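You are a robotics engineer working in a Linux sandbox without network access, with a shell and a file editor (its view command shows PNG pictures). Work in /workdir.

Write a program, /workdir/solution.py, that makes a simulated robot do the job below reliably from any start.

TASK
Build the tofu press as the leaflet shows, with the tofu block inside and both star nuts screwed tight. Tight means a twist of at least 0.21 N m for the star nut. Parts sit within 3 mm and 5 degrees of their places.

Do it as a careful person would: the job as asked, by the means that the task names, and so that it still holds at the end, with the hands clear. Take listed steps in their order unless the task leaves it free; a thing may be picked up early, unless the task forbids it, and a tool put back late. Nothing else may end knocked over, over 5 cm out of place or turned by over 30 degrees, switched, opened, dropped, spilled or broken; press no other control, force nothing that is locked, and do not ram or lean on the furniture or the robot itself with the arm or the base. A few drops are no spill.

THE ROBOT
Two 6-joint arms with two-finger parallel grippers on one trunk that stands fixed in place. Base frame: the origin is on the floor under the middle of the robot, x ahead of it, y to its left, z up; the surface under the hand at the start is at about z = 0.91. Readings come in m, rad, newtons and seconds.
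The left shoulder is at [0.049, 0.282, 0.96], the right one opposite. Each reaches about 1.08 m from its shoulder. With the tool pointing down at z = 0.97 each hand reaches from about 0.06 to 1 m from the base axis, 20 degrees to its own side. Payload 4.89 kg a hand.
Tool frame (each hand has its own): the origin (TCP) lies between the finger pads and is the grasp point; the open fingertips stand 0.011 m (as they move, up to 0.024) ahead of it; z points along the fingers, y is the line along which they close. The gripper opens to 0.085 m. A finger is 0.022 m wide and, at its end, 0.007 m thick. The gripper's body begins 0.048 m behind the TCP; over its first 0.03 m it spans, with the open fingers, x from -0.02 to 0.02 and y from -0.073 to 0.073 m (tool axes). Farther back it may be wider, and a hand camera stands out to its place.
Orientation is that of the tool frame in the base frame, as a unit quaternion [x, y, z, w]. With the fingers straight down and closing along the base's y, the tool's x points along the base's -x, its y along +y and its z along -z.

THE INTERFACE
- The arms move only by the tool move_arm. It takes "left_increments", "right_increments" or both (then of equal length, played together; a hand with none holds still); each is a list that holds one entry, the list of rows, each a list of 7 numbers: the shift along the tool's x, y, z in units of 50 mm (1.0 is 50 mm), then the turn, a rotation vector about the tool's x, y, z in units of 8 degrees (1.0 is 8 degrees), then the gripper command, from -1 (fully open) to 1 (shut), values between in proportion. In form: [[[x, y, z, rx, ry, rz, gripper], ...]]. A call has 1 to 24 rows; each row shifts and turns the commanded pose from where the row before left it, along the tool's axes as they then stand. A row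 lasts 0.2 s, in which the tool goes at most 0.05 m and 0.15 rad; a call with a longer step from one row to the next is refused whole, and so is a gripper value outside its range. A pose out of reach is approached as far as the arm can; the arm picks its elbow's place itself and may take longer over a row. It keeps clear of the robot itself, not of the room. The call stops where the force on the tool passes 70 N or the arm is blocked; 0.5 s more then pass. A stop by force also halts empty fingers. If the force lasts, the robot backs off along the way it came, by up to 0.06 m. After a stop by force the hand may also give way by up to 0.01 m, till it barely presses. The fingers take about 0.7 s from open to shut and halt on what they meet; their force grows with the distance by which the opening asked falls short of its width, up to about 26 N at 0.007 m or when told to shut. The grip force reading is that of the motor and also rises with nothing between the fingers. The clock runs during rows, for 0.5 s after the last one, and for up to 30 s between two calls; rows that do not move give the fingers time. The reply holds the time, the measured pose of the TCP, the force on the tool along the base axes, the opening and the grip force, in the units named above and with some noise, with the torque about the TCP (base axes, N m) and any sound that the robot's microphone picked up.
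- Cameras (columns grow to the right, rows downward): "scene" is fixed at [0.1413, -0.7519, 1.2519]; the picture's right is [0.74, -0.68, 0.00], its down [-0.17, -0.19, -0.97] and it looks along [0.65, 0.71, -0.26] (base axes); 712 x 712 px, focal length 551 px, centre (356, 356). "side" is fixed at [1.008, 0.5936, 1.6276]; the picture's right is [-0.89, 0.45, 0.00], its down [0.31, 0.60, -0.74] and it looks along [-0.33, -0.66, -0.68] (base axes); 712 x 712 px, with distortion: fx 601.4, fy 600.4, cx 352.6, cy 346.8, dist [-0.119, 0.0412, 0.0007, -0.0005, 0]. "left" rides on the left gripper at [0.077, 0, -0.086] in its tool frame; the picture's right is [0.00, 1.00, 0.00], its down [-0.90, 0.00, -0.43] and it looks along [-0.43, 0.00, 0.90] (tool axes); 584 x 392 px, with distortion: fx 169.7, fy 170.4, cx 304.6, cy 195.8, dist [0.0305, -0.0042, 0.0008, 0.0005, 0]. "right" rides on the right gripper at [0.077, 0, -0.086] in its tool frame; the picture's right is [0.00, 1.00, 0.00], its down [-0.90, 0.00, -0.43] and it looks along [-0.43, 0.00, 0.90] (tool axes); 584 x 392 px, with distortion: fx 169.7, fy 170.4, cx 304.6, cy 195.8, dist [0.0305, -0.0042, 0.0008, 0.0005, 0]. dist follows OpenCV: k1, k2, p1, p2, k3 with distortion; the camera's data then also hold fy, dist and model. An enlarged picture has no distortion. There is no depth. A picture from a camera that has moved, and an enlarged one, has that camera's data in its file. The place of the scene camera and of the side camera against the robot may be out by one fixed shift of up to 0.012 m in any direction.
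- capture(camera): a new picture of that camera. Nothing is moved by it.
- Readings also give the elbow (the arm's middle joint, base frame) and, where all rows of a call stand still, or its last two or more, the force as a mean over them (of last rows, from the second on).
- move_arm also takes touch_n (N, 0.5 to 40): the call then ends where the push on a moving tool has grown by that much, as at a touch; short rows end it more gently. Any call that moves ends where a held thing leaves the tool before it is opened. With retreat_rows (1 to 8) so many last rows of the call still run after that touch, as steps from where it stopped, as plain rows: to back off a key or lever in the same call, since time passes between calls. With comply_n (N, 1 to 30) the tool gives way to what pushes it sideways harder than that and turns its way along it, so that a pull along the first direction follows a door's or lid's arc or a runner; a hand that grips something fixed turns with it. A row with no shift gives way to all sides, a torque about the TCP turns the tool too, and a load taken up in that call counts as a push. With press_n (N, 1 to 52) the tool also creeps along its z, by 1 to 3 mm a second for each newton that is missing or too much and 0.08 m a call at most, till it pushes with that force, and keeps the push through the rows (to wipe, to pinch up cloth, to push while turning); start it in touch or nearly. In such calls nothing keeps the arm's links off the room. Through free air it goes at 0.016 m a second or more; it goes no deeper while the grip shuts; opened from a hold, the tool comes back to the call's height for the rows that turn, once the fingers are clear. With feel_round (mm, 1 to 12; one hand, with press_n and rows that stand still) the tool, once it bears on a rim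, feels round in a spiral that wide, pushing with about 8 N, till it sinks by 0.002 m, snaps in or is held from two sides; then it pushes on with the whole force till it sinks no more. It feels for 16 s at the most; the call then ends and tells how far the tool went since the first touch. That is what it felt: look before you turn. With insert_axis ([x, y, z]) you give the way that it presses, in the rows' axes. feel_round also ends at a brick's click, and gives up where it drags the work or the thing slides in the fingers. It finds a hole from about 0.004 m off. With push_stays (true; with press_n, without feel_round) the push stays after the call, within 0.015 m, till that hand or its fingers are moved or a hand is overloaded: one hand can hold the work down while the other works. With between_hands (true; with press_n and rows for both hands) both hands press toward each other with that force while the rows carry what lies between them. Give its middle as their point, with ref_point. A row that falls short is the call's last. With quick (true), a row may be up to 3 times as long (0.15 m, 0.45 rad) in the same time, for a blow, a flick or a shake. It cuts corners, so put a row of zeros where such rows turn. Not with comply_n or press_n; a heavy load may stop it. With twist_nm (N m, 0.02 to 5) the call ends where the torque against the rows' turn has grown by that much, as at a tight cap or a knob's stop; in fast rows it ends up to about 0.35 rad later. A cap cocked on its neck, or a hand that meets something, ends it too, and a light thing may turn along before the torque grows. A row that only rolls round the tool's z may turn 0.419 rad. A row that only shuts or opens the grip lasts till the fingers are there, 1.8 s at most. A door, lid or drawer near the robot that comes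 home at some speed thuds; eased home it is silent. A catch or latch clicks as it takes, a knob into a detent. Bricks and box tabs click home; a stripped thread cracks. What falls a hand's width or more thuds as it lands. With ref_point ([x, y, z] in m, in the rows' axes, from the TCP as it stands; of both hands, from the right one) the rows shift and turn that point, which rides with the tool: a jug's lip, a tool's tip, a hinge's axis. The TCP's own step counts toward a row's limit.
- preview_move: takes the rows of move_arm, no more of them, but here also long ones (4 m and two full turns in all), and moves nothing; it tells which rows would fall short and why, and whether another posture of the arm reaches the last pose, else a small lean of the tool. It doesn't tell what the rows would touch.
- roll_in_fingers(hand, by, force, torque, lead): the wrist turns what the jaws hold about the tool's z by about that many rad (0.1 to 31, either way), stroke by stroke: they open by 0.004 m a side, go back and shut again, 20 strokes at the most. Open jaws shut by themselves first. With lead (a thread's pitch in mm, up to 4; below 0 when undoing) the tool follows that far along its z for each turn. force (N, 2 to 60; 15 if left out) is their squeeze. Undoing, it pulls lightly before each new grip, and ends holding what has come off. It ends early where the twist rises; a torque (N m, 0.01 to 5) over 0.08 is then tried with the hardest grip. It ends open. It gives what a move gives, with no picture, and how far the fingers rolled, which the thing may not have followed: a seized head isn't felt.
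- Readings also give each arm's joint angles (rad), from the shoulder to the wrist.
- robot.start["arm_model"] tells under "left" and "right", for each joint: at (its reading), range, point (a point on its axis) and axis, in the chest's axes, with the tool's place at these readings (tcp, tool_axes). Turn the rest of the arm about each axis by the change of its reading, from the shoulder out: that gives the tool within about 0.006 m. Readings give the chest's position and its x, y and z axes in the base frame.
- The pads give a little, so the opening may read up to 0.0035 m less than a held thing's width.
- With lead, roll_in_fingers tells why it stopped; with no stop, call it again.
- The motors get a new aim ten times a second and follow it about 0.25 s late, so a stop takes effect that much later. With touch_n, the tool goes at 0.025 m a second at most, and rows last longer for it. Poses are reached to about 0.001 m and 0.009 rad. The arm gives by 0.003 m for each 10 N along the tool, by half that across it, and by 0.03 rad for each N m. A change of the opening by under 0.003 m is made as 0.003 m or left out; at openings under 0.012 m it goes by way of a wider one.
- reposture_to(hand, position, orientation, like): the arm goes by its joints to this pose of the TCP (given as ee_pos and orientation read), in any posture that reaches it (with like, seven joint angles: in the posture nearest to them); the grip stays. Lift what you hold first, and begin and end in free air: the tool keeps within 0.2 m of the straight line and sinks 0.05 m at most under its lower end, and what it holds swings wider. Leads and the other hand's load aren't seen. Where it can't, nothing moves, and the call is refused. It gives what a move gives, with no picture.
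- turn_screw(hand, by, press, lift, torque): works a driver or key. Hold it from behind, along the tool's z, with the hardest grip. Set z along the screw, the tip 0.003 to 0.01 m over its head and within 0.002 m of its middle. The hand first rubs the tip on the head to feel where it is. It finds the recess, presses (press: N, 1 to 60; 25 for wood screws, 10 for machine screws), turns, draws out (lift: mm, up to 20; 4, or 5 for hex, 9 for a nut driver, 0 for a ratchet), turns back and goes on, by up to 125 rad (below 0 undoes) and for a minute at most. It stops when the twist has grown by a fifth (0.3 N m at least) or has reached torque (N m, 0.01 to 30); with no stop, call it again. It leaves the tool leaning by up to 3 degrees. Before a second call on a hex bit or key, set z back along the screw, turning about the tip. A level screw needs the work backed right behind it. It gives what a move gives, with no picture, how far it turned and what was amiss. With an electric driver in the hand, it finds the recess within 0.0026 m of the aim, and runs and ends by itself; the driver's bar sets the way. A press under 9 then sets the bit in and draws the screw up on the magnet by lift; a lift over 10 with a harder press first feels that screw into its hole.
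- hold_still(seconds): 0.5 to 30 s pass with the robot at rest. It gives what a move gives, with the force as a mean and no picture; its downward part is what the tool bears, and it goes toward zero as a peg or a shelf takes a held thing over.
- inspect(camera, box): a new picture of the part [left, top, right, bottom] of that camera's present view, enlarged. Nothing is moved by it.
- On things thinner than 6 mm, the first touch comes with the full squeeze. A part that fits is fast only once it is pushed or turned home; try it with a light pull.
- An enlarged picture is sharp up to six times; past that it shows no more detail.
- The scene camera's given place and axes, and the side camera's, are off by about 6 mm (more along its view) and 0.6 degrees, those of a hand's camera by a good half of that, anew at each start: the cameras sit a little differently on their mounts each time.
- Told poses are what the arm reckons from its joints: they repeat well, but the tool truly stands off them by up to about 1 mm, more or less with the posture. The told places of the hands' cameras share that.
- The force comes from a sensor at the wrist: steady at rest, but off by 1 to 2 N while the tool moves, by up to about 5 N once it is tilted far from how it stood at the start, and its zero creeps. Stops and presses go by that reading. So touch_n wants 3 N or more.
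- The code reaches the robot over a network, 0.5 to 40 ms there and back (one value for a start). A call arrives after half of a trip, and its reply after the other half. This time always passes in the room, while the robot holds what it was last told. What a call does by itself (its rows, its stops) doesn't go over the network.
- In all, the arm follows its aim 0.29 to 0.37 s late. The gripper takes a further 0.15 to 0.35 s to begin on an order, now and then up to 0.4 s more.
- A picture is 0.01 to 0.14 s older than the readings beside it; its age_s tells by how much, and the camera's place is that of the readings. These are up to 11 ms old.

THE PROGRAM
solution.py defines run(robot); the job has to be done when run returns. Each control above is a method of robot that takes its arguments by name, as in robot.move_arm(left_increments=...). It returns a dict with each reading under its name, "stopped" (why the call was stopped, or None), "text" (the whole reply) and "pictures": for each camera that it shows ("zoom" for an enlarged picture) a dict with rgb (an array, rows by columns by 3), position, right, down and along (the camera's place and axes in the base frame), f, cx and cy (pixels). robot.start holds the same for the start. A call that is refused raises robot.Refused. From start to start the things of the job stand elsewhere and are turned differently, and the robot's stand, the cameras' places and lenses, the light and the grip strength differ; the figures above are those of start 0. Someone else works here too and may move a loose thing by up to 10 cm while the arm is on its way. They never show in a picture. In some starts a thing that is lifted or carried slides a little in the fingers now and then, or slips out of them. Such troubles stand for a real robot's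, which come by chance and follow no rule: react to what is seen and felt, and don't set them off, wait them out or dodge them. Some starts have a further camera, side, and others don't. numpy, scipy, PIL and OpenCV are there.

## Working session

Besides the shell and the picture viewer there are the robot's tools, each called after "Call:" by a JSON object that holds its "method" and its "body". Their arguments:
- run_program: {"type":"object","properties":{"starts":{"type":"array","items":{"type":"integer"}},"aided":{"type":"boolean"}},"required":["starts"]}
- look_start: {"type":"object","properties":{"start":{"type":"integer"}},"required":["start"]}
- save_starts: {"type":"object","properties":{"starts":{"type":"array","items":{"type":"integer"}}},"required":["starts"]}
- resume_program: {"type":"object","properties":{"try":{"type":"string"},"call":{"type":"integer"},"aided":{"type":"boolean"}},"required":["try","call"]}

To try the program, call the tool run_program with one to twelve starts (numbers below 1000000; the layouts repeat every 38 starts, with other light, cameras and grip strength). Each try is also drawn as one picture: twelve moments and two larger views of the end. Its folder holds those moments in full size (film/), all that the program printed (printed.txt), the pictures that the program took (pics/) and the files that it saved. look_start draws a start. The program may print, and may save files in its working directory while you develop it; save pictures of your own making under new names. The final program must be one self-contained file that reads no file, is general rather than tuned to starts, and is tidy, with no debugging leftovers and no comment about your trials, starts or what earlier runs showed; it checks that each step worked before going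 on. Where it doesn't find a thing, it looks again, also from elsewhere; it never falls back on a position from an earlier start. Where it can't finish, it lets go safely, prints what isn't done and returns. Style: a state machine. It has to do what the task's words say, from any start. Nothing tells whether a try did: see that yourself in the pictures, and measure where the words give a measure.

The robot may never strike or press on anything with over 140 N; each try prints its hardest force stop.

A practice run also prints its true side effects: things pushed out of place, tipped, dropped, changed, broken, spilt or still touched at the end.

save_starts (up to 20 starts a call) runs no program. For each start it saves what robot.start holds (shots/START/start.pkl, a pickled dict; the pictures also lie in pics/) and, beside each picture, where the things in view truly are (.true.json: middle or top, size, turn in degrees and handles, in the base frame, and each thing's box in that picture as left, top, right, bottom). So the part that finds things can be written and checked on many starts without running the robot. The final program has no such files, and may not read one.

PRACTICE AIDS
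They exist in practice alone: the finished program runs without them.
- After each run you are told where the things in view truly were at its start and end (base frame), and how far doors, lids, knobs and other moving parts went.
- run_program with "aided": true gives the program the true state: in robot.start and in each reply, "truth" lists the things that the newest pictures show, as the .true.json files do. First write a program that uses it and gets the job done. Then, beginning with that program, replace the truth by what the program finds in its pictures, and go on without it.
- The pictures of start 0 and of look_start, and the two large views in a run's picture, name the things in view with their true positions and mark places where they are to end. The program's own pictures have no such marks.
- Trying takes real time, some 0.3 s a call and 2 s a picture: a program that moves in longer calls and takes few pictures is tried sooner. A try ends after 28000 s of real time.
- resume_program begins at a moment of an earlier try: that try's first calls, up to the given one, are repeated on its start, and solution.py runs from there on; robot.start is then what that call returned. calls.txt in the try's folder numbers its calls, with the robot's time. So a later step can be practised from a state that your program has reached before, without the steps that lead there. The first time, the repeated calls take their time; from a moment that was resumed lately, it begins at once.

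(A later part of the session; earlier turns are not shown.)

```bash
cd /workdir; ls; ls src dev runs; cat src/a_geometry.py; cat src/d_arm.py
```

```text
dev
pics
runs
shots
solution.py
src
start0
viz
dev:
__pycache__
ba.py
ba1.pkl
ba2.pkl
common.py
lib0.py
lib1.py
m1.py
m2.py
m3.py
m4.py
m5.py
mont.py
reach.py
rect.py

runs:
003_start0
004_start2
005_start33
006_start33
007_start33
008_start33
009_start33

src:
__pycache__
a_geometry.py
d_arm.py
import math
import cv2
import numpy as np
from scipy import ndimage
from scipy.spatial.transform import Rotation

MM = 1e-3
DEG = math.pi / 180
UP = np.array([0.0, 0.0, 1.0])


# ---------------------------------------------------------------------------
# Poses are 4 x 4 matrices
# ---------------------------------------------------------------------------

def pose(position=(0, 0, 0), rotation=np.eye(3)):
    T = np.eye(4)
    T[:3, :3] = rotation
    T[:3, 3] = position
    return T


def shift(x=0.0, y=0.0, z=0.0):
    return pose((x, y, z))


def turn(x=0.0, y=0.0, z=0.0):
    return pose(rotation=Rotation.from_rotvec([x, y, z]).as_matrix())


def twist(v):
    return shift(*v[:3]) @ turn(*v[3:])


def untwist(T):
    return np.r_[T[:3, 3], Rotation.from_matrix(T[:3, :3]).as_rotvec()]


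def inv(T):
    return pose(-T[:3, :3].T @ T[:3, 3], T[:3, :3].T)


def apply(T, points):
    return np.asarray(points) @ T[:3, :3].T + T[:3, 3]


def heading(T):
    return math.atan2(T[1, 0], T[0, 0])


def wrap(angle, period=2 * math.pi):
    return (angle + period / 2) % period - period / 2


def unit(v):
    v = np.asarray(v, float)
    return v / np.maximum(np.linalg.norm(v, axis=-1, keepdims=True), 1e-12)


def norm(v):
    return float(np.linalg.norm(v))


# ---------------------------------------------------------------------------
# Edge models
# ---------------------------------------------------------------------------

def rounded(length, width, radius, steps=4):
    """Anticlockwise outline of a rectangle with round corners."""
    points = []
    for k, (sx, sy) in enumerate([(1, 1), (-1, 1), (-1, -1), (1, -1)]):
        for a in (np.linspace(0, 90, steps + 1) if radius else [0]):
            a = (a + 90 * k) * DEG
            points.append([sx * (length / 2 - radius) + radius * math.cos(a),
                           sy * (width / 2 - radius) + radius * math.sin(a)])
    return np.array(points)


def circle(radius, count=24):
    a = np.arange(count) * 2 * math.pi / count
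    return np.c_[np.cos(a), np.sin(a)] * np.reshape(radius, (-1, 1))


class Shape:
    """Points along a part's edges and the boxes that its bulk fills. Built in mm, kept in m."""

    def __init__(self, spacing=2.5):
        self.spacing = spacing
        self.samples = np.zeros((0, 14))
        self.boxes = []

    point = property(lambda self: self.samples[:, 0:3])
    tangent = property(lambda self: self.samples[:, 3:6])
    face_a = property(lambda self: self.samples[:, 6:9])
    face_b = property(lambda self: self.samples[:, 9:12])
    convex = property(lambda self: self.samples[:, 12] > 0)
    span = property(lambda self: self.samples[:, 13])

    def prism(self, outline, bottom, top, chamfer=0.0, frame=np.eye(4), hole=False, rims=(True, True)):
        """Add the edges of an outline drawn from bottom to top, its rims chamfered."""
        ring = np.c_[outline, np.zeros(len(outline))][::-1 if hole else 1]
        out = np.cross(unit(np.roll(ring, -1, 0) - ring), UP)
        before = np.roll(out, 1, 0)
        inner = ring - chamfer * (out + before) / (1 + (out * before).sum(1))[:, None]
        rows = []

        def edge(p, q, a, b, convex, count):
            along = (np.arange(count)[:, None] + 0.5) / count
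            rest = np.r_[unit(q - p), a, b, convex, norm(q - p) / count * MM]
            rows.append(np.c_[(p + along * (q - p)) * MM, np.tile(rest, (count, 1))])

        for i in range(len(ring)):
            j = (i + 1) % len(ring)
            count = max(1, round(norm(ring[j] - ring[i]) / self.spacing))
            for z, sense, shown in ((bottom, -1, rims[0]), (top, 1, rims[1])):
                cap = sense * UP
                if not shown:
                    edge(ring[i] + z * UP, ring[j] + z * UP, out[i], -cap, False, count)
                elif chamfer:
                    bevel = unit(out[i] + cap)
                    low = z * UP - chamfer * cap
                    edge(inner[i] + z * UP, inner[j] + z * UP, cap, bevel, True, count)
                    edge(ring[i] + low, ring[j] + low, bevel, out[i], True, count)
                else:
                    edge(ring[i] + z * UP, ring[j] + z * UP, cap, out[i], True, count)
            edge(ring[i] + (bottom + chamfer) * UP, ring[i] + (top - chamfer) * UP, before[i], out[i],
                 np.cross(before[i], out[i])[2] > 0, max(1, round((top - bottom) / self.spacing)))
        self._add(np.vstack(rows), frame)
        return self

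    def bulk(self, xs, ys, zs, frame=np.eye(4)):
        """Add a box that hides what lies behind it."""
        low, high = np.sort(np.array([xs, ys, zs], float), 1).T * MM
        self.boxes.append((frame @ shift(*(low + high) / 2), (high - low) / 2))
        return self

    def join(self, other, frame):
        """Add another shape, standing at the given pose."""
        self._add(other.samples.copy(), frame)
        self.boxes += [(frame @ T, half) for T, half in other.boxes]
        return self

    def _add(self, rows, frame):
        for k in range(0, 12, 3):
            rows[:, k:k + 3] = rows[:, k:k + 3] @ frame[:3, :3].T
        rows[:, :3] += frame[:3, 3]
        self.samples = np.vstack([self.samples, rows])

    def boxes_at(self, T):
        return [(T @ B, half) for B, half in self.boxes]


def hidden(points, eye, boxes):
    """Which points have a box between them and the eye."""
    result = np.zeros(len(points), bool)
    for T, half in boxes:
        origin = (eye - T[:3, 3]) @ T[:3, :3]
        ray = (points - eye) @ T[:3, :3]
        ray[np.abs(ray) < 1e-9] = 1e-9
        a, b = (-half - origin) / ray, (half - origin) / ray
        enter, leave = np.minimum(a, b).max(1), np.maximum(a, b).min(1)
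        result |= (enter < leave) & (enter < 0.997) & (leave > 0)
    return result
from a_geometry import *  # build:drop


# ---------------------------------------------------------------------------
# The arms
# ---------------------------------------------------------------------------

OPENING = 85 * MM
ROW_TIME = 0.2
ROW_SHIFT = 50 * MM
ROW_TURN = 8 * DEG
MAX_ROWS = 24
FAST, CARRY, SLOW = 0.22, 0.14, 0.05


class Trouble(Exception):
    """A step did not come out as it should."""


def downward(azimuth, tilt=0.0):
    """A tool pointing down with its x along the azimuth, the fingers leaning that way by the tilt."""
    return turn(z=azimuth) @ turn(x=math.pi) @ turn(y=tilt)


def fingertip(gap):
    """How far the fingertips stand ahead of the TCP at this opening."""
    return math.sqrt(0.0575 ** 2 - (gap / 2 - 0.0057) ** 2) - 0.033


def angle_about(axis, a, b):
    return math.atan2(np.cross(a, b) @ axis, a @ b - (a @ axis) * (b @ axis))


class Kinematics:
    """Closed-form joint angles of one arm, in the posture that it starts in."""

    def __init__(self, model, chest):
        used = [0, 1, 3, 4, 5, 6]
        self.start = np.array(model["at"])[used]
        self.range = np.array(model["range"])[used]
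        self.point = np.array(model["point"])[used] + chest
        self.axis = unit(np.array(model["axis"])[used])
        self.tool = np.array(model["tool_axes"]).T
        self.hand = (model["tcp"] + chest - self.point[4]) @ self.tool[:, 2]
        self.offset = (self.point[4] - self.point[0]) @ self.axis[1]
        self.link = (self.point[5] - self.point[4]) @ self.axis[4]
        self.upper, self.fore = (v - self.axis[1] * (v @ self.axis[1])
                                 for v in np.diff(self.point[1:4], axis=0))
        self.branch = np.sign(np.cross(self.tool[:, 2], self.axis[1]) @ self.axis[4])

    def _wrist(self, T):
        wrist = T[:3, 3] - self.hand * T[:3, 2] - self.point[0]
        swing = math.atan2(wrist[1], wrist[0]) - math.asin(np.clip(self.offset / norm(wrist[:2]), -1, 1))
        normal = np.array([-math.sin(swing), math.cos(swing), 0.0])
        fifth = self.branch * unit(np.cross(T[:3, 2], normal))
        wrist = wrist - self.link * fifth
        return wrist - normal * (wrist @ normal), normal, fifth

    def slack(self, T):
        """How much farther the arm could stretch at this pose; below zero it is out of reach."""
        return norm(self.upper) + norm(self.fore) - norm(self._wrist(T)[0])

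    def joints(self, T):
        wrist, normal, fifth = self._wrist(T)
        a, b = norm(self.upper), norm(self.fore)
        d = min(norm(wrist), a + b)
        rise = math.acos(np.clip((a * a + d * d - b * b) / (2 * a * d), -1, 1))
        upper = a * Rotation.from_rotvec(-rise * normal).apply(unit(wrist))
        pairs = [(self.axis[1], normal), (self.upper, upper), (self.fore, wrist - upper),
                 (self.axis[4], fifth), (self.tool[:, 2], T[:3, 2]), (self.tool[:, 0], T[:3, 0])]
        R, change = np.eye(3), []
        for axis, (was, wanted) in zip(self.axis, pairs):
            change.append(angle_about(R @ axis, R @ was, wanted))
            R = R @ turn(*axis * change[-1])[:3, :3]
        middle = self.range.mean(1)
        return middle + wrap(self.start + change - middle)

    def allows(self, T, slack=8 * MM):
        q = self.joints(T)
        room = np.minimum(q - self.range[:, 0], self.range[:, 1] - q)
        return self.slack(T) > slack and room.min() > 0.1 and abs(math.sin(q[4])) > 0.3

    def roll(self, T):
        """The last joint's angle, counted about the tool's z."""
        return self.joints(T)[5] * np.sign(self.axis[5] @ self.tool[:, 2])


class Arm:
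    """Moves one arm along straight lines and keeps its latest readings."""

    def __init__(self, robot, side):
        self.robot, self.side = robot, side
        self.reading = robot.start
        self.kinematics = Kinematics(robot.start["arm_model"][side], np.array(robot.start["chest position"]))
        self.shoulder = self.kinematics.point[0]
        self.aim = self.tool
        self.opening = OPENING

    def read(self, name):
        return np.array(self.reading[f"{self.side}_{name}"])

    @property
    def tool(self):
        return pose(self.read("ee_pos"), Rotation.from_quat(self.read("orientation")).as_matrix())

    @property
    def gap(self):
        return float(self.read("finger_gap"))

    @property
    def squeeze(self):
        return float(self.read("gripper_force"))

    def path(self, goal, speed, spin):
        """Poses one row apart on the way to the goal; the wrist rolls the way that its joint allows."""
        start, kinematics = self.aim, self.kinematics
        line = goal[:3, 3] - start[:3, 3]
        axis = np.cross(start[:3, 2], goal[:3, 2])
        lean = unit(axis) * math.atan2(norm(axis), start[:3, 2] @ goal[:3, 2])

        def leaning(s):
            return pose(start[:3, 3] + s * line, turn(*s * lean)[:3, :3] @ start[:3, :3])

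        rolls = np.unwrap([kinematics.roll(leaning(s)) for s in np.linspace(0, 1, 5)])
        roll = heading(inv(leaning(1.0)) @ goal)
        roll += 2 * math.pi * round((kinematics.roll(goal) - rolls[-1] - roll) / (2 * math.pi))
        full = max(norm(line) / speed, math.hypot(norm(lean), roll) / spin) / ROW_TIME
        count = max(1, math.ceil(full))
        pace = np.r_[0.4, np.ones(count), 0.4] if count > 1 else np.ones(1)
        poses = [leaning(s) @ turn(z=s * roll) for s in np.cumsum(pace) / pace.sum()]
        least = min(kinematics.slack(start), kinematics.slack(goal), 10 * MM)
        for T in poses[:-1]:
            T[:2, 3] += unit((self.shoulder - T[:3, 3])[:2]) * max(0.0, least - kinematics.slack(T)) * 1.1
        return poses

    def play(self, poses, **options):
        """Send the poses as rows. Tells why the arm stopped early, if it did."""
        grip = 1 - 2 * self.opening / OPENING
        for k in range(0, len(poses), MAX_ROWS):
            rows = []
            for T in poses[k:k + MAX_ROWS]:
                step = untwist(inv(self.aim) @ T)
                rows.append([*(step[:3] / ROW_SHIFT).tolist(), *(step[3:] / ROW_TURN).tolist(), grip])
                self.aim = T
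            self.reading = self.robot.move_arm(**{f"{self.side}_increments": [rows]}, **options)
            if self.reading["stopped"] or "press_n" in options or self.astray():
                self.aim = self.tool
            if self.reading["stopped"]:
                return self.reading["stopped"]
        return None

    def astray(self):
        error = untwist(inv(self.aim) @ self.tool)
        return norm(error[:3]) > 6 * MM or norm(error[3:]) > 3 * DEG

    def move(self, goal, speed=FAST, spin=0.68, **options):
        return self.play(self.path(goal, speed, spin), **options)

    def grip(self, opening):
        self.opening = float(np.clip(opening, 0.0, OPENING))
        self.play([self.aim])

    def call(self, control, **arguments):
        """Run one of the robot's own routines with this hand."""
        self.reading = getattr(self.robot, control)(hand=self.side, **arguments)
        self.aim = self.tool
        return self.reading

    def weigh(self):
        """The mean force on the tool at rest."""
        self.reading = self.robot.hold_still(seconds=0.5)
        return self.read("mean force")
```

```bash
cd /workdir; cat solution.py; cat dev/lib1.py; cat runs/009_start33/printed.txt; ls runs/009_start33 runs/009_start33/pics
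```

```text
import sys; sys.path.insert(0,'/workdir/dev')
from lib1 import *
B=at(.6082,-.0138,.91,45.82)
def carry(robot,a,name,P,G,Q,width,opening,shut,hover,touch=8,half=0.08,fixedshot=True):
    print('=====',name)
    go(a,high(P@G)); a.grip(opening*MM)
    go(a,shift(z=.04)@P@G); shot(a,P[:3,3]+[0,0,.03],half,name+' pre'); 
    go(a,P@G,SLOW); fine(a,P@G); f0=a.weigh()
    a.grip(shut*MM); print('grip',a.gap,a.squeeze,a.weigh()-f0)
    go(a,shift(z=.02)@P@G,SLOW); print('weight',a.weigh()-f0,a.gap,a.squeeze)
    go(a,high(P@G),CARRY); shot(a,apply(a.tool@inv(G),[0,0,.02]),half,name+' held')
    go(a,high(Q@G),CARRY)
    H=shift(z=hover*MM)@Q@G
    go(a,H,CARRY); fine(a,H); r=shot(a,apply(a.tool@inv(G),[0,0,.02]),half*1.3,name+' hover'); tell(r,name,B)
    s=go(a,shift(z=-.002)@Q@G,0.02,touch_n=touch); print(a.reading['text'][-300:] if s else '')
    print('depth err',(a.tool-Q@G)[:3,3]*1e3,a.weigh()-f0)
    a.grip((width+8)*MM); print(a.reading['text'].split('\n')[-3:])
    go(a,high(Q@G),CARRY); r=shot(a,B[:3,3]+[0,0,.05],.12,name+' done'); tell(r,name,B); tell(r,'press base')
def run(robot):
    L,R=Arm(robot,'left'),Arm(robot,'right')
    go(R,shift(.36,-.62,1.25)@downward(math.pi))
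    for P,y in((at(.7545,.1334,.915,46.5),-.034),(at(.7864,.1032,.915,46.5),.034)):
        carry(robot,L,'long mould board',P,grasp(0,34,0 if y<0 else 180,20 if y<0 else 0,10),B@shift(0,y,.014),10,26,0,12)
    for P,x in((at(.6908,.1939,.915,46.5),.0504),(at(.7227,.1636,.915,46.5),-.0504)):
        carry(robot,L,'short mould board',P,grasp(-3,35,0,30,10),B@shift(x,0,.020)@turn(z=-math.pi/2),10,26,0,57,half=.07)
    go(L,shift(.36,.62,1.25)@downward(math.pi))
    carry(robot,R,'drain grid',at(.3915,-.2475,.91,-151.32),grasp(0,4,0,0,55),B@shift(0,0,.066)@turn(z=math.pi),55,75,0,10,4)
    dump()
import sys,pickle; sys.path[:0]=['/workdir/src','/workdir/dev']
from d_arm import *
np.set_printoptions(suppress=True,linewidth=200,precision=4)
NM=pose([0.0767,0,-0.086],np.array([[0,1,0],[-0.902,0,-0.431],[-0.431,0,0.902]]).T)
LOG=[]
def go(a,T,*k,**kw):
    s=a.move(T,*k,**kw); e=untwist(a.tool@inv(T))
    print(a.side,'go',np.round(T[:3,3],4),'err',np.round((a.tool-T)[:3,3]*1e3,1),np.round(e[3:]/DEG,2),s,'t',a.reading['time_s'],'F',a.read('contact_force'),'gap',a.gap,a.squeeze,'dq',np.round(np.abs(a.kinematics.joints(a.tool)-a.read('joint angles')[[0,1,3,4,5,6]]).max(),3),'slack',round(a.kinematics.slack(T),3))
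    return s
def shot(a,P,half,tag,box=None):
    if box is None:
        d=apply(inv(a.tool@NM),P); u=304.6+169.7*d[0]/d[2]; v=195.8+170*d[1]/d[2]; w=max(49,169.7*half/d[2])
        box=[max(0,u-w),max(0,v-w*0.67),min(584,u+w),min(392,v+w*0.67)]
    r=a.robot.inspect(camera=a.side,box=[int(b) for b in box])
    LOG.append(dict(tag=tag,hand=a.side,pic=r['pictures']['zoom'],pose=a.tool,gap=a.gap,truth=r.get('truth'))); return r
def fixed(robot,cam,P,w):
    pic=robot.start['pictures'][cam]
    d=(np.array(P)-pic['position'])@np.stack([pic['right'],pic['down'],pic['along']],1); u=pic['cx']+pic['f']*d[0]/d[2]; v=pic['cy']+pic['f']*d[1]/d[2]
    try:
        r=robot.inspect(camera=cam,box=[int(x) for x in [max(0,u-w),max(0,v-w),min(712,u+w),min(712,v+w)]])
        LOG.append(dict(tag='fixed',hand=cam,pic=r['pictures']['zoom'],truth=r.get('truth'))); return r
    except robot.Refused as e: print(e)
def dump(): pickle.dump(LOG,open('log.pkl','wb'))
def at(x,y,z,yaw): return shift(x,y,z)@turn(z=yaw*DEG)
def fine(a,G,tol=0.4):
    for k in range(3):
        e=(G-a.tool)[:3,3]
        if norm(e)<tol*MM: break
        A=a.aim.copy(); A[:3,3]+=0.7*e; a.play([A])
    a.aim[:3,3]=G[:3,3]
    print('   fine',np.round((a.tool-G)[:3,3]*1e3,1))
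def tell(r,name,B=None):
    for t in r.get('truth',[]):
        if t['name']==name:
            c=np.array(t['centre']); print('   TRUTH',name,c if B is None else np.round(apply(inv(B),c)*1e3,1),t['yaw'],t['tilt'],t['foot_top_z'],{k:v for k,v in t.items() if k not in('name','centre','yaw','tilt','foot_top_z','size','box')})
def grasp(x,z,az,tilt,gap): return shift(x*MM,0,z*MM)@downward(az*DEG,tilt*DEG)@shift(z=-fingertip(gap*MM))
def high(T,z=1.12):
    T=T.copy(); T[2,3]=z; return T
right go [ 0.36 -0.62  1.25] err [-0.3  0.2  0.2] [-0.   -0.11  0.  ] None t 3.1 F [0.9 0.6 0.1] gap 0.0851 0.1 dq 0.001 slack 0.236
===== long mould board
left go [0.7487 0.1273 1.12  ] err [ 0.1 -0.3  0. ] [-0.09  0.03  0.01] None t 7.8 F [0.1 0.4 0.3] gap 0.0851 0.1 dq 0.002 slack 0.101
left go [0.7487 0.1273 1.012 ] err [-0.5  0.1 -0.4] [-0.09  0.03  0.01] None t 11.1 F [0.6 0.3 0.1] gap 0.0263 0.1 dq 0.001 slack 0.15
left go [0.7487 0.1273 0.972 ] err [-0.3 -0.3  0.1] [-0.09  0.03  0.01] None t 12.9 F [ 0.4 -0.1  0.6] gap 0.0263 0.0 dq 0.001 slack 0.165
   fine [-0.3 -0.  -0.1]
grip 0.0101 33.9 [0.04 0.07 0.04]
left go [0.7487 0.1273 0.992 ] err [-0.2 -0.  -0.3] [-0.09  0.03  0.01] None t 20.5 F [ 0.3  0.5 -0.8] gap 0.0101 33.7 dq 0.002 slack 0.158
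weight [ 0.26  0.26 -0.92] 0.0101 33.9
left go [0.7487 0.1273 1.12  ] err [ 0.2  0.4 -0.3] [-0.03  0.18  0.04] None t 23.6 F [-0.1  0.5 -0.8] gap 0.0101 33.6 dq 0.001 slack 0.101
left go [ 0.6267 -0.0435  1.12  ] err [ 0.4 -0.5 -0.3] [ 0.07 -0.12  0.22] None t 26.2 F [ 0.7  0.7 -0.5] gap 0.0101 34.2 dq 0.002 slack 0.091
left go [ 0.6267 -0.0435  0.993 ] err [0.2 0.  0.1] [-0.04 -0.17  0.2 ] None t 28.3 F [ 0.2  0.  -0.6] gap 0.0101 33.8 dq 0.003 slack 0.149
   fine [0.2 0.  0.1]
   TRUTH long mould board [  0.6 -34.   54. ] -134.0 0 [0.936, 0.992] {}
   TRUTH long mould board [208.4 -46.8  33. ] -133.0 0 [0.915, 0.971] {}
left go [ 0.6267 -0.0435  0.979 ] err [-0.  -0.3  1.8] [ 0.02 -0.02  0.23] None t 30.1 F [0.9 1.  4.4] gap 0.0101 33.6 dq 0.002 slack 0.154

depth err [-0.0445 -0.2966 -0.2185] [0.37 0.59 4.25]
["left joints allow a turn about the tool's z of: [1.222, -4.712]", 'chest position: [-0.0, 0.0, 0.96]', 'chest axes: [[1.0, 0.0, 0.0], [0.0, 1.0, 0.0], [0.0, 0.0, 1.0]]']
left go [ 0.6267 -0.0435  1.12  ] err [-0.1 -0.4 -0.8] [ 0.02 -0.02  0.23] None t 35.0 F [ 0.1 -0.1 -0.2] gap 0.0179 0.1 dq 0.002 slack 0.091
   TRUTH long mould board [ -0.1 -34.7  42. ] -134.0 0 [0.924, 0.98] {}
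   TRUTH long mould board [208.4 -46.8  33. ] -133.0 0 [0.915, 0.971] {}
   TRUTH press base [ 0.608 -0.014  0.967] 46.0 0 [0.91, 1.024] {}
===== long mould board
left go [0.7864 0.1032 1.12  ] err [-0.4  0.5 -0.8] [ 0.05 -0.11  0.27] None t 41.5 F [-0.2  0.2 -0.6] gap 0.0179 0.0 dq 0.002 slack 0.026
left go [0.7864 0.1032 1.0135] err [-0.2  0.4 -0.1] [ 0.05 -0.11  0.27] None t 44.4 F [-0.1 -0.5  0. ] gap 0.026 0.0 dq 0.003 slack 0.075
left go [0.7864 0.1032 0.9735] err [-0.2 -0.4 -0.1] [ 0.05 -0.11  0.27] None t 46.2 F [ 0.2  0.3 -0.2] gap 0.026 0.1 dq 0.002 slack 0.09
   fine [0.  0.3 0.3]
grip 0.0101 33.9 [-0.15 -0.08  0.55]
left go [0.7864 0.1032 0.9935] err [-0.5 -0.4 -0.3] [ 0.05 -0.11  0.27] None t 53.6 F [ 0.2  0.  -0.9] gap 0.0101 33.5 dq 0.002 slack 0.082
weight [ 0.13 -0.02  0.  ] 0.0101 34.2
left go [0.7864 0.1032 1.12  ] err [-0.7 -0.5 -0.3] [ 0.05 -0.11  0.27] None t 56.7 F [-0.1  0.3 -0.9] gap 0.0101 33.4 dq 0.003 slack 0.026
left go [0.5838 0.0099 1.12  ] err [-0.  -0.8 -0.2] [ 0.04 -0.11 -0.02] None t 59.3 F [ 0.4  0.3 -0.7] gap 0.0101 34.2 dq 0.002 slack 0.134
left go [0.5838 0.0099 0.9945] err [-0.2 -0.5 -0.3] [ 0.04 -0.11 -0.02] None t 61.4 F [ 0.3  0.1 -0.7] gap 0.0101 33.6 dq 0.002 slack 0.2
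   fine [0.5 0.1 0.9]
   TRUTH long mould board [ -0.1 -34.7  42. ] -134.0 0 [0.924, 0.98] {}
   TRUTH long mould board [ 1.6 33.9 55. ] -134.0 0 [0.937, 0.993] {}
left go [0.5838 0.0099 0.9805] err [0.4 0.2 7.9] [ 0.04 -0.11 -0.02] stopped in row 6 (left hand): the force on the tool changed by as much as was asked; the commanded pose now lies on the row's line, as far along as the tool got t 65.6 F [-0.1  0.1 -0.7] gap 0.0101 33.8 dq 0.002 slack 0.206
t the tool's z of: [4.189, -1.745]
chest position: [-0.0, 0.0, 0.96]
chest axes: [[1.0, 0.0, 0.0001], [0.0, 1.0, 0.0], [-0.0001, 0.0, 1.0]]
stopped in row 6 (left hand): the force on the tool changed by as much as was asked; the commanded pose now lies on the row's line, as far along as the tool got
depth err [0.3832 0.2049 5.9043] [-0.15  0.15 -0.2 ]
["left joints allow a turn about the tool's z of: [4.189, -1.745]", 'chest position: [-0.0, 0.0, 0.96]', 'chest axes: [[1.0, 0.0, 0.0], [0.0, 1.0, 0.0], [0.0, 0.0, 1.0]]']
left go [0.5838 0.0099 1.12  ] err [ 0.4  0.3 -0.4] [-0.06 -0.15 -0.02] None t 69.9 F [ 0.1  0.  -0.1] gap 0.0179 0.1 dq 0.002 slack 0.134
   TRUTH long mould board [ -0.1 -34.7  42. ] -134.0 0 [0.924, 0.98] {}
   TRUTH long mould board [ 1.6 33.9 45. ] -134.0 3 [0.924, 0.986] {}
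   TRUTH press base [ 0.608 -0.014  0.967] 46.0 0 [0.91, 1.024] {}
===== short mould board
left go [0.6803 0.1828 1.12  ] err [-0.1  0.8 -0.4] [-0.28 -0.01 -0.  ] None t 76.4 F [ 0.3 -0.2 -0.1] gap 0.0179 0.1 dq 0.002 slack 0.196
left go [0.6803 0.1828 1.0112] err [-0.1  0.8 -0.3] [0.07 0.38 0.03] None t 79.2 F [ 0.2 -0.1  0. ] gap 0.026 0.0 dq 0.002 slack 0.249
left go [0.6803 0.1828 0.9712] err [-0.6  0.7 -0.4] [0.07 0.38 0.03] None t 81.1 F [0.7 0.  0.3] gap 0.026 0.1 dq 0.003 slack 0.265
   fine [-0.   0.2  0.2]
grip 0.0101 33.7 [0.   0.   0.02]
left go [0.6803 0.1828 0.9912] err [-0.7  0.2  0.5] [-0.04  0.34  0.  ] None t 88.5 F [ 0.3 -0.2 -0.5] gap 0.0101 34.1 dq 0.001 slack 0.257
weight [-0.05 -0.01 -0.29] 0.0101 33.7
left go [0.6803 0.1828 1.12  ] err [-1.   0.3  0.6] [-0.04  0.34  0.  ] None t 91.5 F [ 0.6 -0.2 -0.2] gap 0.0101 33.6 dq 0.002 slack 0.196
left go [0.6324 0.033  1.12  ] err [-0.2  0.   0.9] [-0.12  0.3   0.1 ] None t 100.6 F [ 1.6  0.6 -0.5] gap 0.0101 34.2 dq 0.002 slack 0.248
left go [0.6324 0.033  1.0432] err [ 0.  -0.1  0.6] [-0.06  0.15  0.14] None t 102.2 F [ 1.7 -0.2 -0.1] gap 0.0101 34.0 dq 0.001 slack 0.288
   fine [-0.3 -0.1 -0.5]
   TRUTH short mould board [ 49.9  -0.  101. ] 136.0 0 [0.986, 1.036] {}
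   TRUTH short mould board [207.5  41.6  30. ] -133.0 0 [0.915, 0.965] {}
left go [0.6324 0.033  0.9842] err [-0.5  0.1  7.2] [ 0.02 -0.03  0.04] stopped in row 17 (left hand): the force on the tool changed by as much as was asked; the commanded pose now lies on the row's line, as far along as the tool got t 108.7 F [ 2.6 -0.8  1.4] gap 0.0101 34.0 dq 0.002 slack 0.313
rn about the tool's z of: [5.76, -0.175]
chest position: [-0.0, 0.0, 0.96]
chest axes: [[1.0, 0.0, 0.0], [0.0, 1.0, 0.0], [0.0, 0.0, 1.0]]
stopped in row 17 (left hand): the force on the tool changed by as much as was asked; the commanded pose now lies on the row's line, as far along as the tool got
depth err [-0.4894  0.129   5.1861] [ 2.17 -0.34  0.8 ]
["left joints allow a turn about the tool's z of: [5.76, -0.175]", 'chest position: [-0.0, 0.0, 0.96]', 'chest axes: [[1.0, 0.0, 0.0], [0.0, 1.0, 0.0], [0.0, 0.0, 1.0]]']
left go [0.6324 0.033  1.12  ] err [-0.5  1.1  0.6] [-0.04  0.11 -0.  ] None t 113.6 F [ 2.1 -0.1  0.2] gap 0.0179 0.1 dq 0.002 slack 0.248
   TRUTH short mould board [50.6 -0.7 48. ] 136.0 4 [0.93, 0.986] {}
   TRUTH short mould board [207.5  41.6  30. ] -133.0 0 [0.915, 0.965] {}
   TRUTH press base [ 0.608 -0.014  0.967] 46.0 0 [0.91, 1.024] {}
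===== short mould board
left go [0.7122 0.1525 1.12  ] err [-0.6  0.9  0.2] [-0.02  0.07  0.33] None t 122.7 F [0.4 0.2 0. ] gap 0.0179 0.2 dq 0.001 slack 0.158
left go [0.7122 0.1525 1.0112] err [-0.5  0.8  0.3] [-0.02  0.07  0.33] None t 125.4 F [ 0.8  0.  -0.2] gap 0.026 0.1 dq 0.002 slack 0.209
left go [0.7122 0.1525 0.9712] err [-1.   0.5  0.3] [-0.02  0.07  0.33] None t 127.2 F [0.9 0.2 0.1] gap 0.026 0.0 dq 0.001 slack 0.223
   fine [-0.2  0.1  0.5]
grip 0.0101 33.7 [ 0.   -0.01  0.01]
left go [0.7122 0.1525 0.9912] err [-0.4 -0.   0.1] [-0.02  0.07  0.33] None t 134.8 F [ 0.5  0.  -0.7] gap 0.0101 33.6 dq 0.001 slack 0.216
weight [-0.19  0.41 -0.72] 0.0101 33.7
left go [0.7122 0.1525 1.12  ] err [-0.   0.6  0.2] [-0.02  0.07  0.33] None t 137.8 F [ 0.7  0.1 -0.6] gap 0.0101 34.1 dq 0.001 slack 0.158
left go [ 0.5621 -0.0393  1.12  ] err [0.7 0.4 2. ] [-0.21  0.06  0.08] None t 146.9 F [ 1.7 -0.1 -0.4] gap 0.0101 33.2 dq 0.001 slack 0.259
left go [ 0.5621 -0.0393  1.0432] err [0.6 0.1 1.8] [-0.21  0.06  0.08] None t 148.5 F [ 1.3 -0.1 -0.3] gap 0.0101 34.1 dq 0.002 slack 0.3
   fine [-0.4  0.2 -0.8]
   TRUTH short mould board [50.6 -0.7 48. ] 136.0 4 [0.93, 0.986] {}
   TRUTH short mould board [-50.5   0.  101. ] 136.0 0 [0.986, 1.036] {}
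left go [ 0.5621 -0.0393  0.9842] err [-0.3  0.2  2.7] [-0.01 -0.02  0.14] None t 155.1 F [ 1.5 -0.2  5.9] gap 0.0101 33.8 dq 0.001 slack 0.325

depth err [-0.3404  0.2181  0.6861] [0.54 0.34 5.97]
["left joints allow a turn about the tool's z of: [5.934, 0.0]", 'chest position: [-0.0, 0.0, 0.96]', 'chest axes: [[1.0, 0.0, 0.0], [0.0, 1.0, 0.0], [0.0, 0.0, 1.0]]']
left go [ 0.5621 -0.0393  1.12  ] err [-0.2  0.5 -0.5] [ 0.09 -0.06  0.17] None t 160.4 F [ 1.8 -0.1 -0.3] gap 0.0179 0.1 dq 0.002 slack 0.259
   TRUTH short mould board [50.6 -0.7 48. ] 136.0 4 [0.931, 0.986] {}
   TRUTH short mould board [-50.5   0.   45. ] 136.0 1 [0.93, 0.981] {}
   TRUTH press base [ 0.608 -0.014  0.967] 46.0 0 [0.91, 1.024] {}
left go [0.36 0.62 1.25] err [-0.7  0.5 -1.4] [-0.23  0.23  0.23] None t 165.1 F [ 0.9  0.4 -0.6] gap 0.0179 0.0 dq 0.003 slack 0.236
===== drain grid
right go [ 0.3915 -0.2475  1.12  ] err [-1.   0.3 -0.6] [-0.28  0.17  0.14] None t 167.9 F [ 0.5 -0.6 -0.3] gap 0.0851 0.0 dq 0.002 slack 0.344
right go [ 0.3915 -0.2475  0.9742] err [-0.8 -0.1 -1. ] [ 0.03 -0.11  0.14] None t 171.0 F [ 0.8 -0.2  0.3] gap 0.0753 0.0 dq 0.001 slack 0.46
right go [ 0.3915 -0.2475  0.9342] err [-0.5 -0.4 -1. ] [ 0.17 -0.19  0.14] None t 173.0 F [0.9 0.3 0.7] gap 0.0753 0.0 dq 0.003 slack 0.487
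   fine [ 0.   0.5 -0.4]
grip 0.0549 33.9 [ 0.35  0.33 -0.17]
right go [ 0.3915 -0.2475  0.9542] err [-0.1 -0.2 -0. ] [ 0.03 -0.11  0.14] None t 181.2 F [ 1.2  0.  -0.6] gap 0.0549 34.0 dq 0.001 slack 0.474
weight [ 0.34 -0.03 -0.91] 0.0549 33.7
right go [ 0.3915 -0.2475  1.12  ] err [ 0.3 -0.3  0.5] [ 0.03 -0.11  0.14] None t 184.5 F [ 0.2 -0.1 -1. ] gap 0.0549 34.1 dq 0.001 slack 0.344
right go [ 0.6082 -0.0138  1.12  ] err [-0.5  0.8 -0.2] [-0.12 -0.3   0.08] None t 187.9 F [ 0.8 -0.4 -0.3] gap 0.0549 33.8 dq 0.002 slack 0.12
right go [ 0.6082 -0.0138  1.0102] err [-0.7  0.5  0.2] [-0.12 -0.3   0.08] None t 189.8 F [ 0.9 -0.4 -0.4] gap 0.0549 33.7 dq 0.002 slack 0.177
   fine [ 0.1 -0.1  0.1]
   TRUTH drain grid [-0.3  0.  81. ] -134.0 0 [0.986, 0.996] {}
right go [ 0.6082 -0.0138  0.9982] err [0.  0.1 5.9] [-0.06 -0.15  0.08] stopped in row 5 (right hand): the force on the tool changed by as much as was asked; the commanded pose now lies on the row's line, as far along as the tool got t 192.2 F [-0.3 -1.3  0.8] gap 0.0549 33.7 dq 0.001 slack 0.183
n about the tool's z of: [3.316, -2.618]
chest position: [-0.0, 0.0, 0.96]
chest axes: [[1.0, 0.0, 0.0], [0.0, 1.0, 0.0], [0.0, 0.0, 1.0]]
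stopped in row 5 (right hand): the force on the tool changed by as much as was asked; the commanded pose now lies on the row's line, as far along as the tool got
depth err [0.     0.1    3.8928] [-0.86 -0.97  0.07]
["right joints allow a turn about the tool's z of: [3.316, -2.618]", 'chest position: [-0.0, 0.0, 0.96]', 'chest axes: [[1.0, 0.0, 0.0], [0.0, 1.0, 0.0], [0.0, 0.0, 1.0]]']
right go [ 0.6082 -0.0138  1.12  ] err [ 0.6 -0.7 -0.2] [-0.04  0.11  0.08] None t 196.5 F [ 0.8 -0.1 -0.5] gap 0.0633 0.0 dq 0.002 slack 0.12
   TRUTH drain grid [-0.3  0.  24. ] -134.0 0 [0.93, 0.939] {}
   TRUTH press base [ 0.608 -0.014  0.967] 46.0 0 [0.91, 1.024] {}
runs/009_start33:
calls.txt
film
film.png
log.pkl
pics
printed.txt
solution.py

runs/009_start33/pics:
000_left.json
000_left.png
000_right.json
000_right.png
000_scene.json
000_scene.png
000_side.json
000_side.png
006_zoom.json
006_zoom.png
019_zoom.json
019_zoom.png
023_zoom.json
023_zoom.png
029_zoom.json
029_zoom.png
035_zoom.json
035_zoom.png
048_zoom.json
048_zoom.png
055_zoom.json
055_zoom.png
061_zoom.json
061_zoom.png
067_zoom.json
067_zoom.png
080_zoom.json
080_zoom.png
089_zoom.json
089_zoom.png
095_zoom.json
095_zoom.png
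102_zoom.json
102_zoom.png
114_zoom.json
114_zoom.png
123_zoom.json
123_zoom.png
129_zoom.json
129_zoom.png
135_zoom.json
135_zoom.png
147_zoom.json
147_zoom.png
152_zoom.json
152_zoom.png
157_zoom.json
157_zoom.png
```

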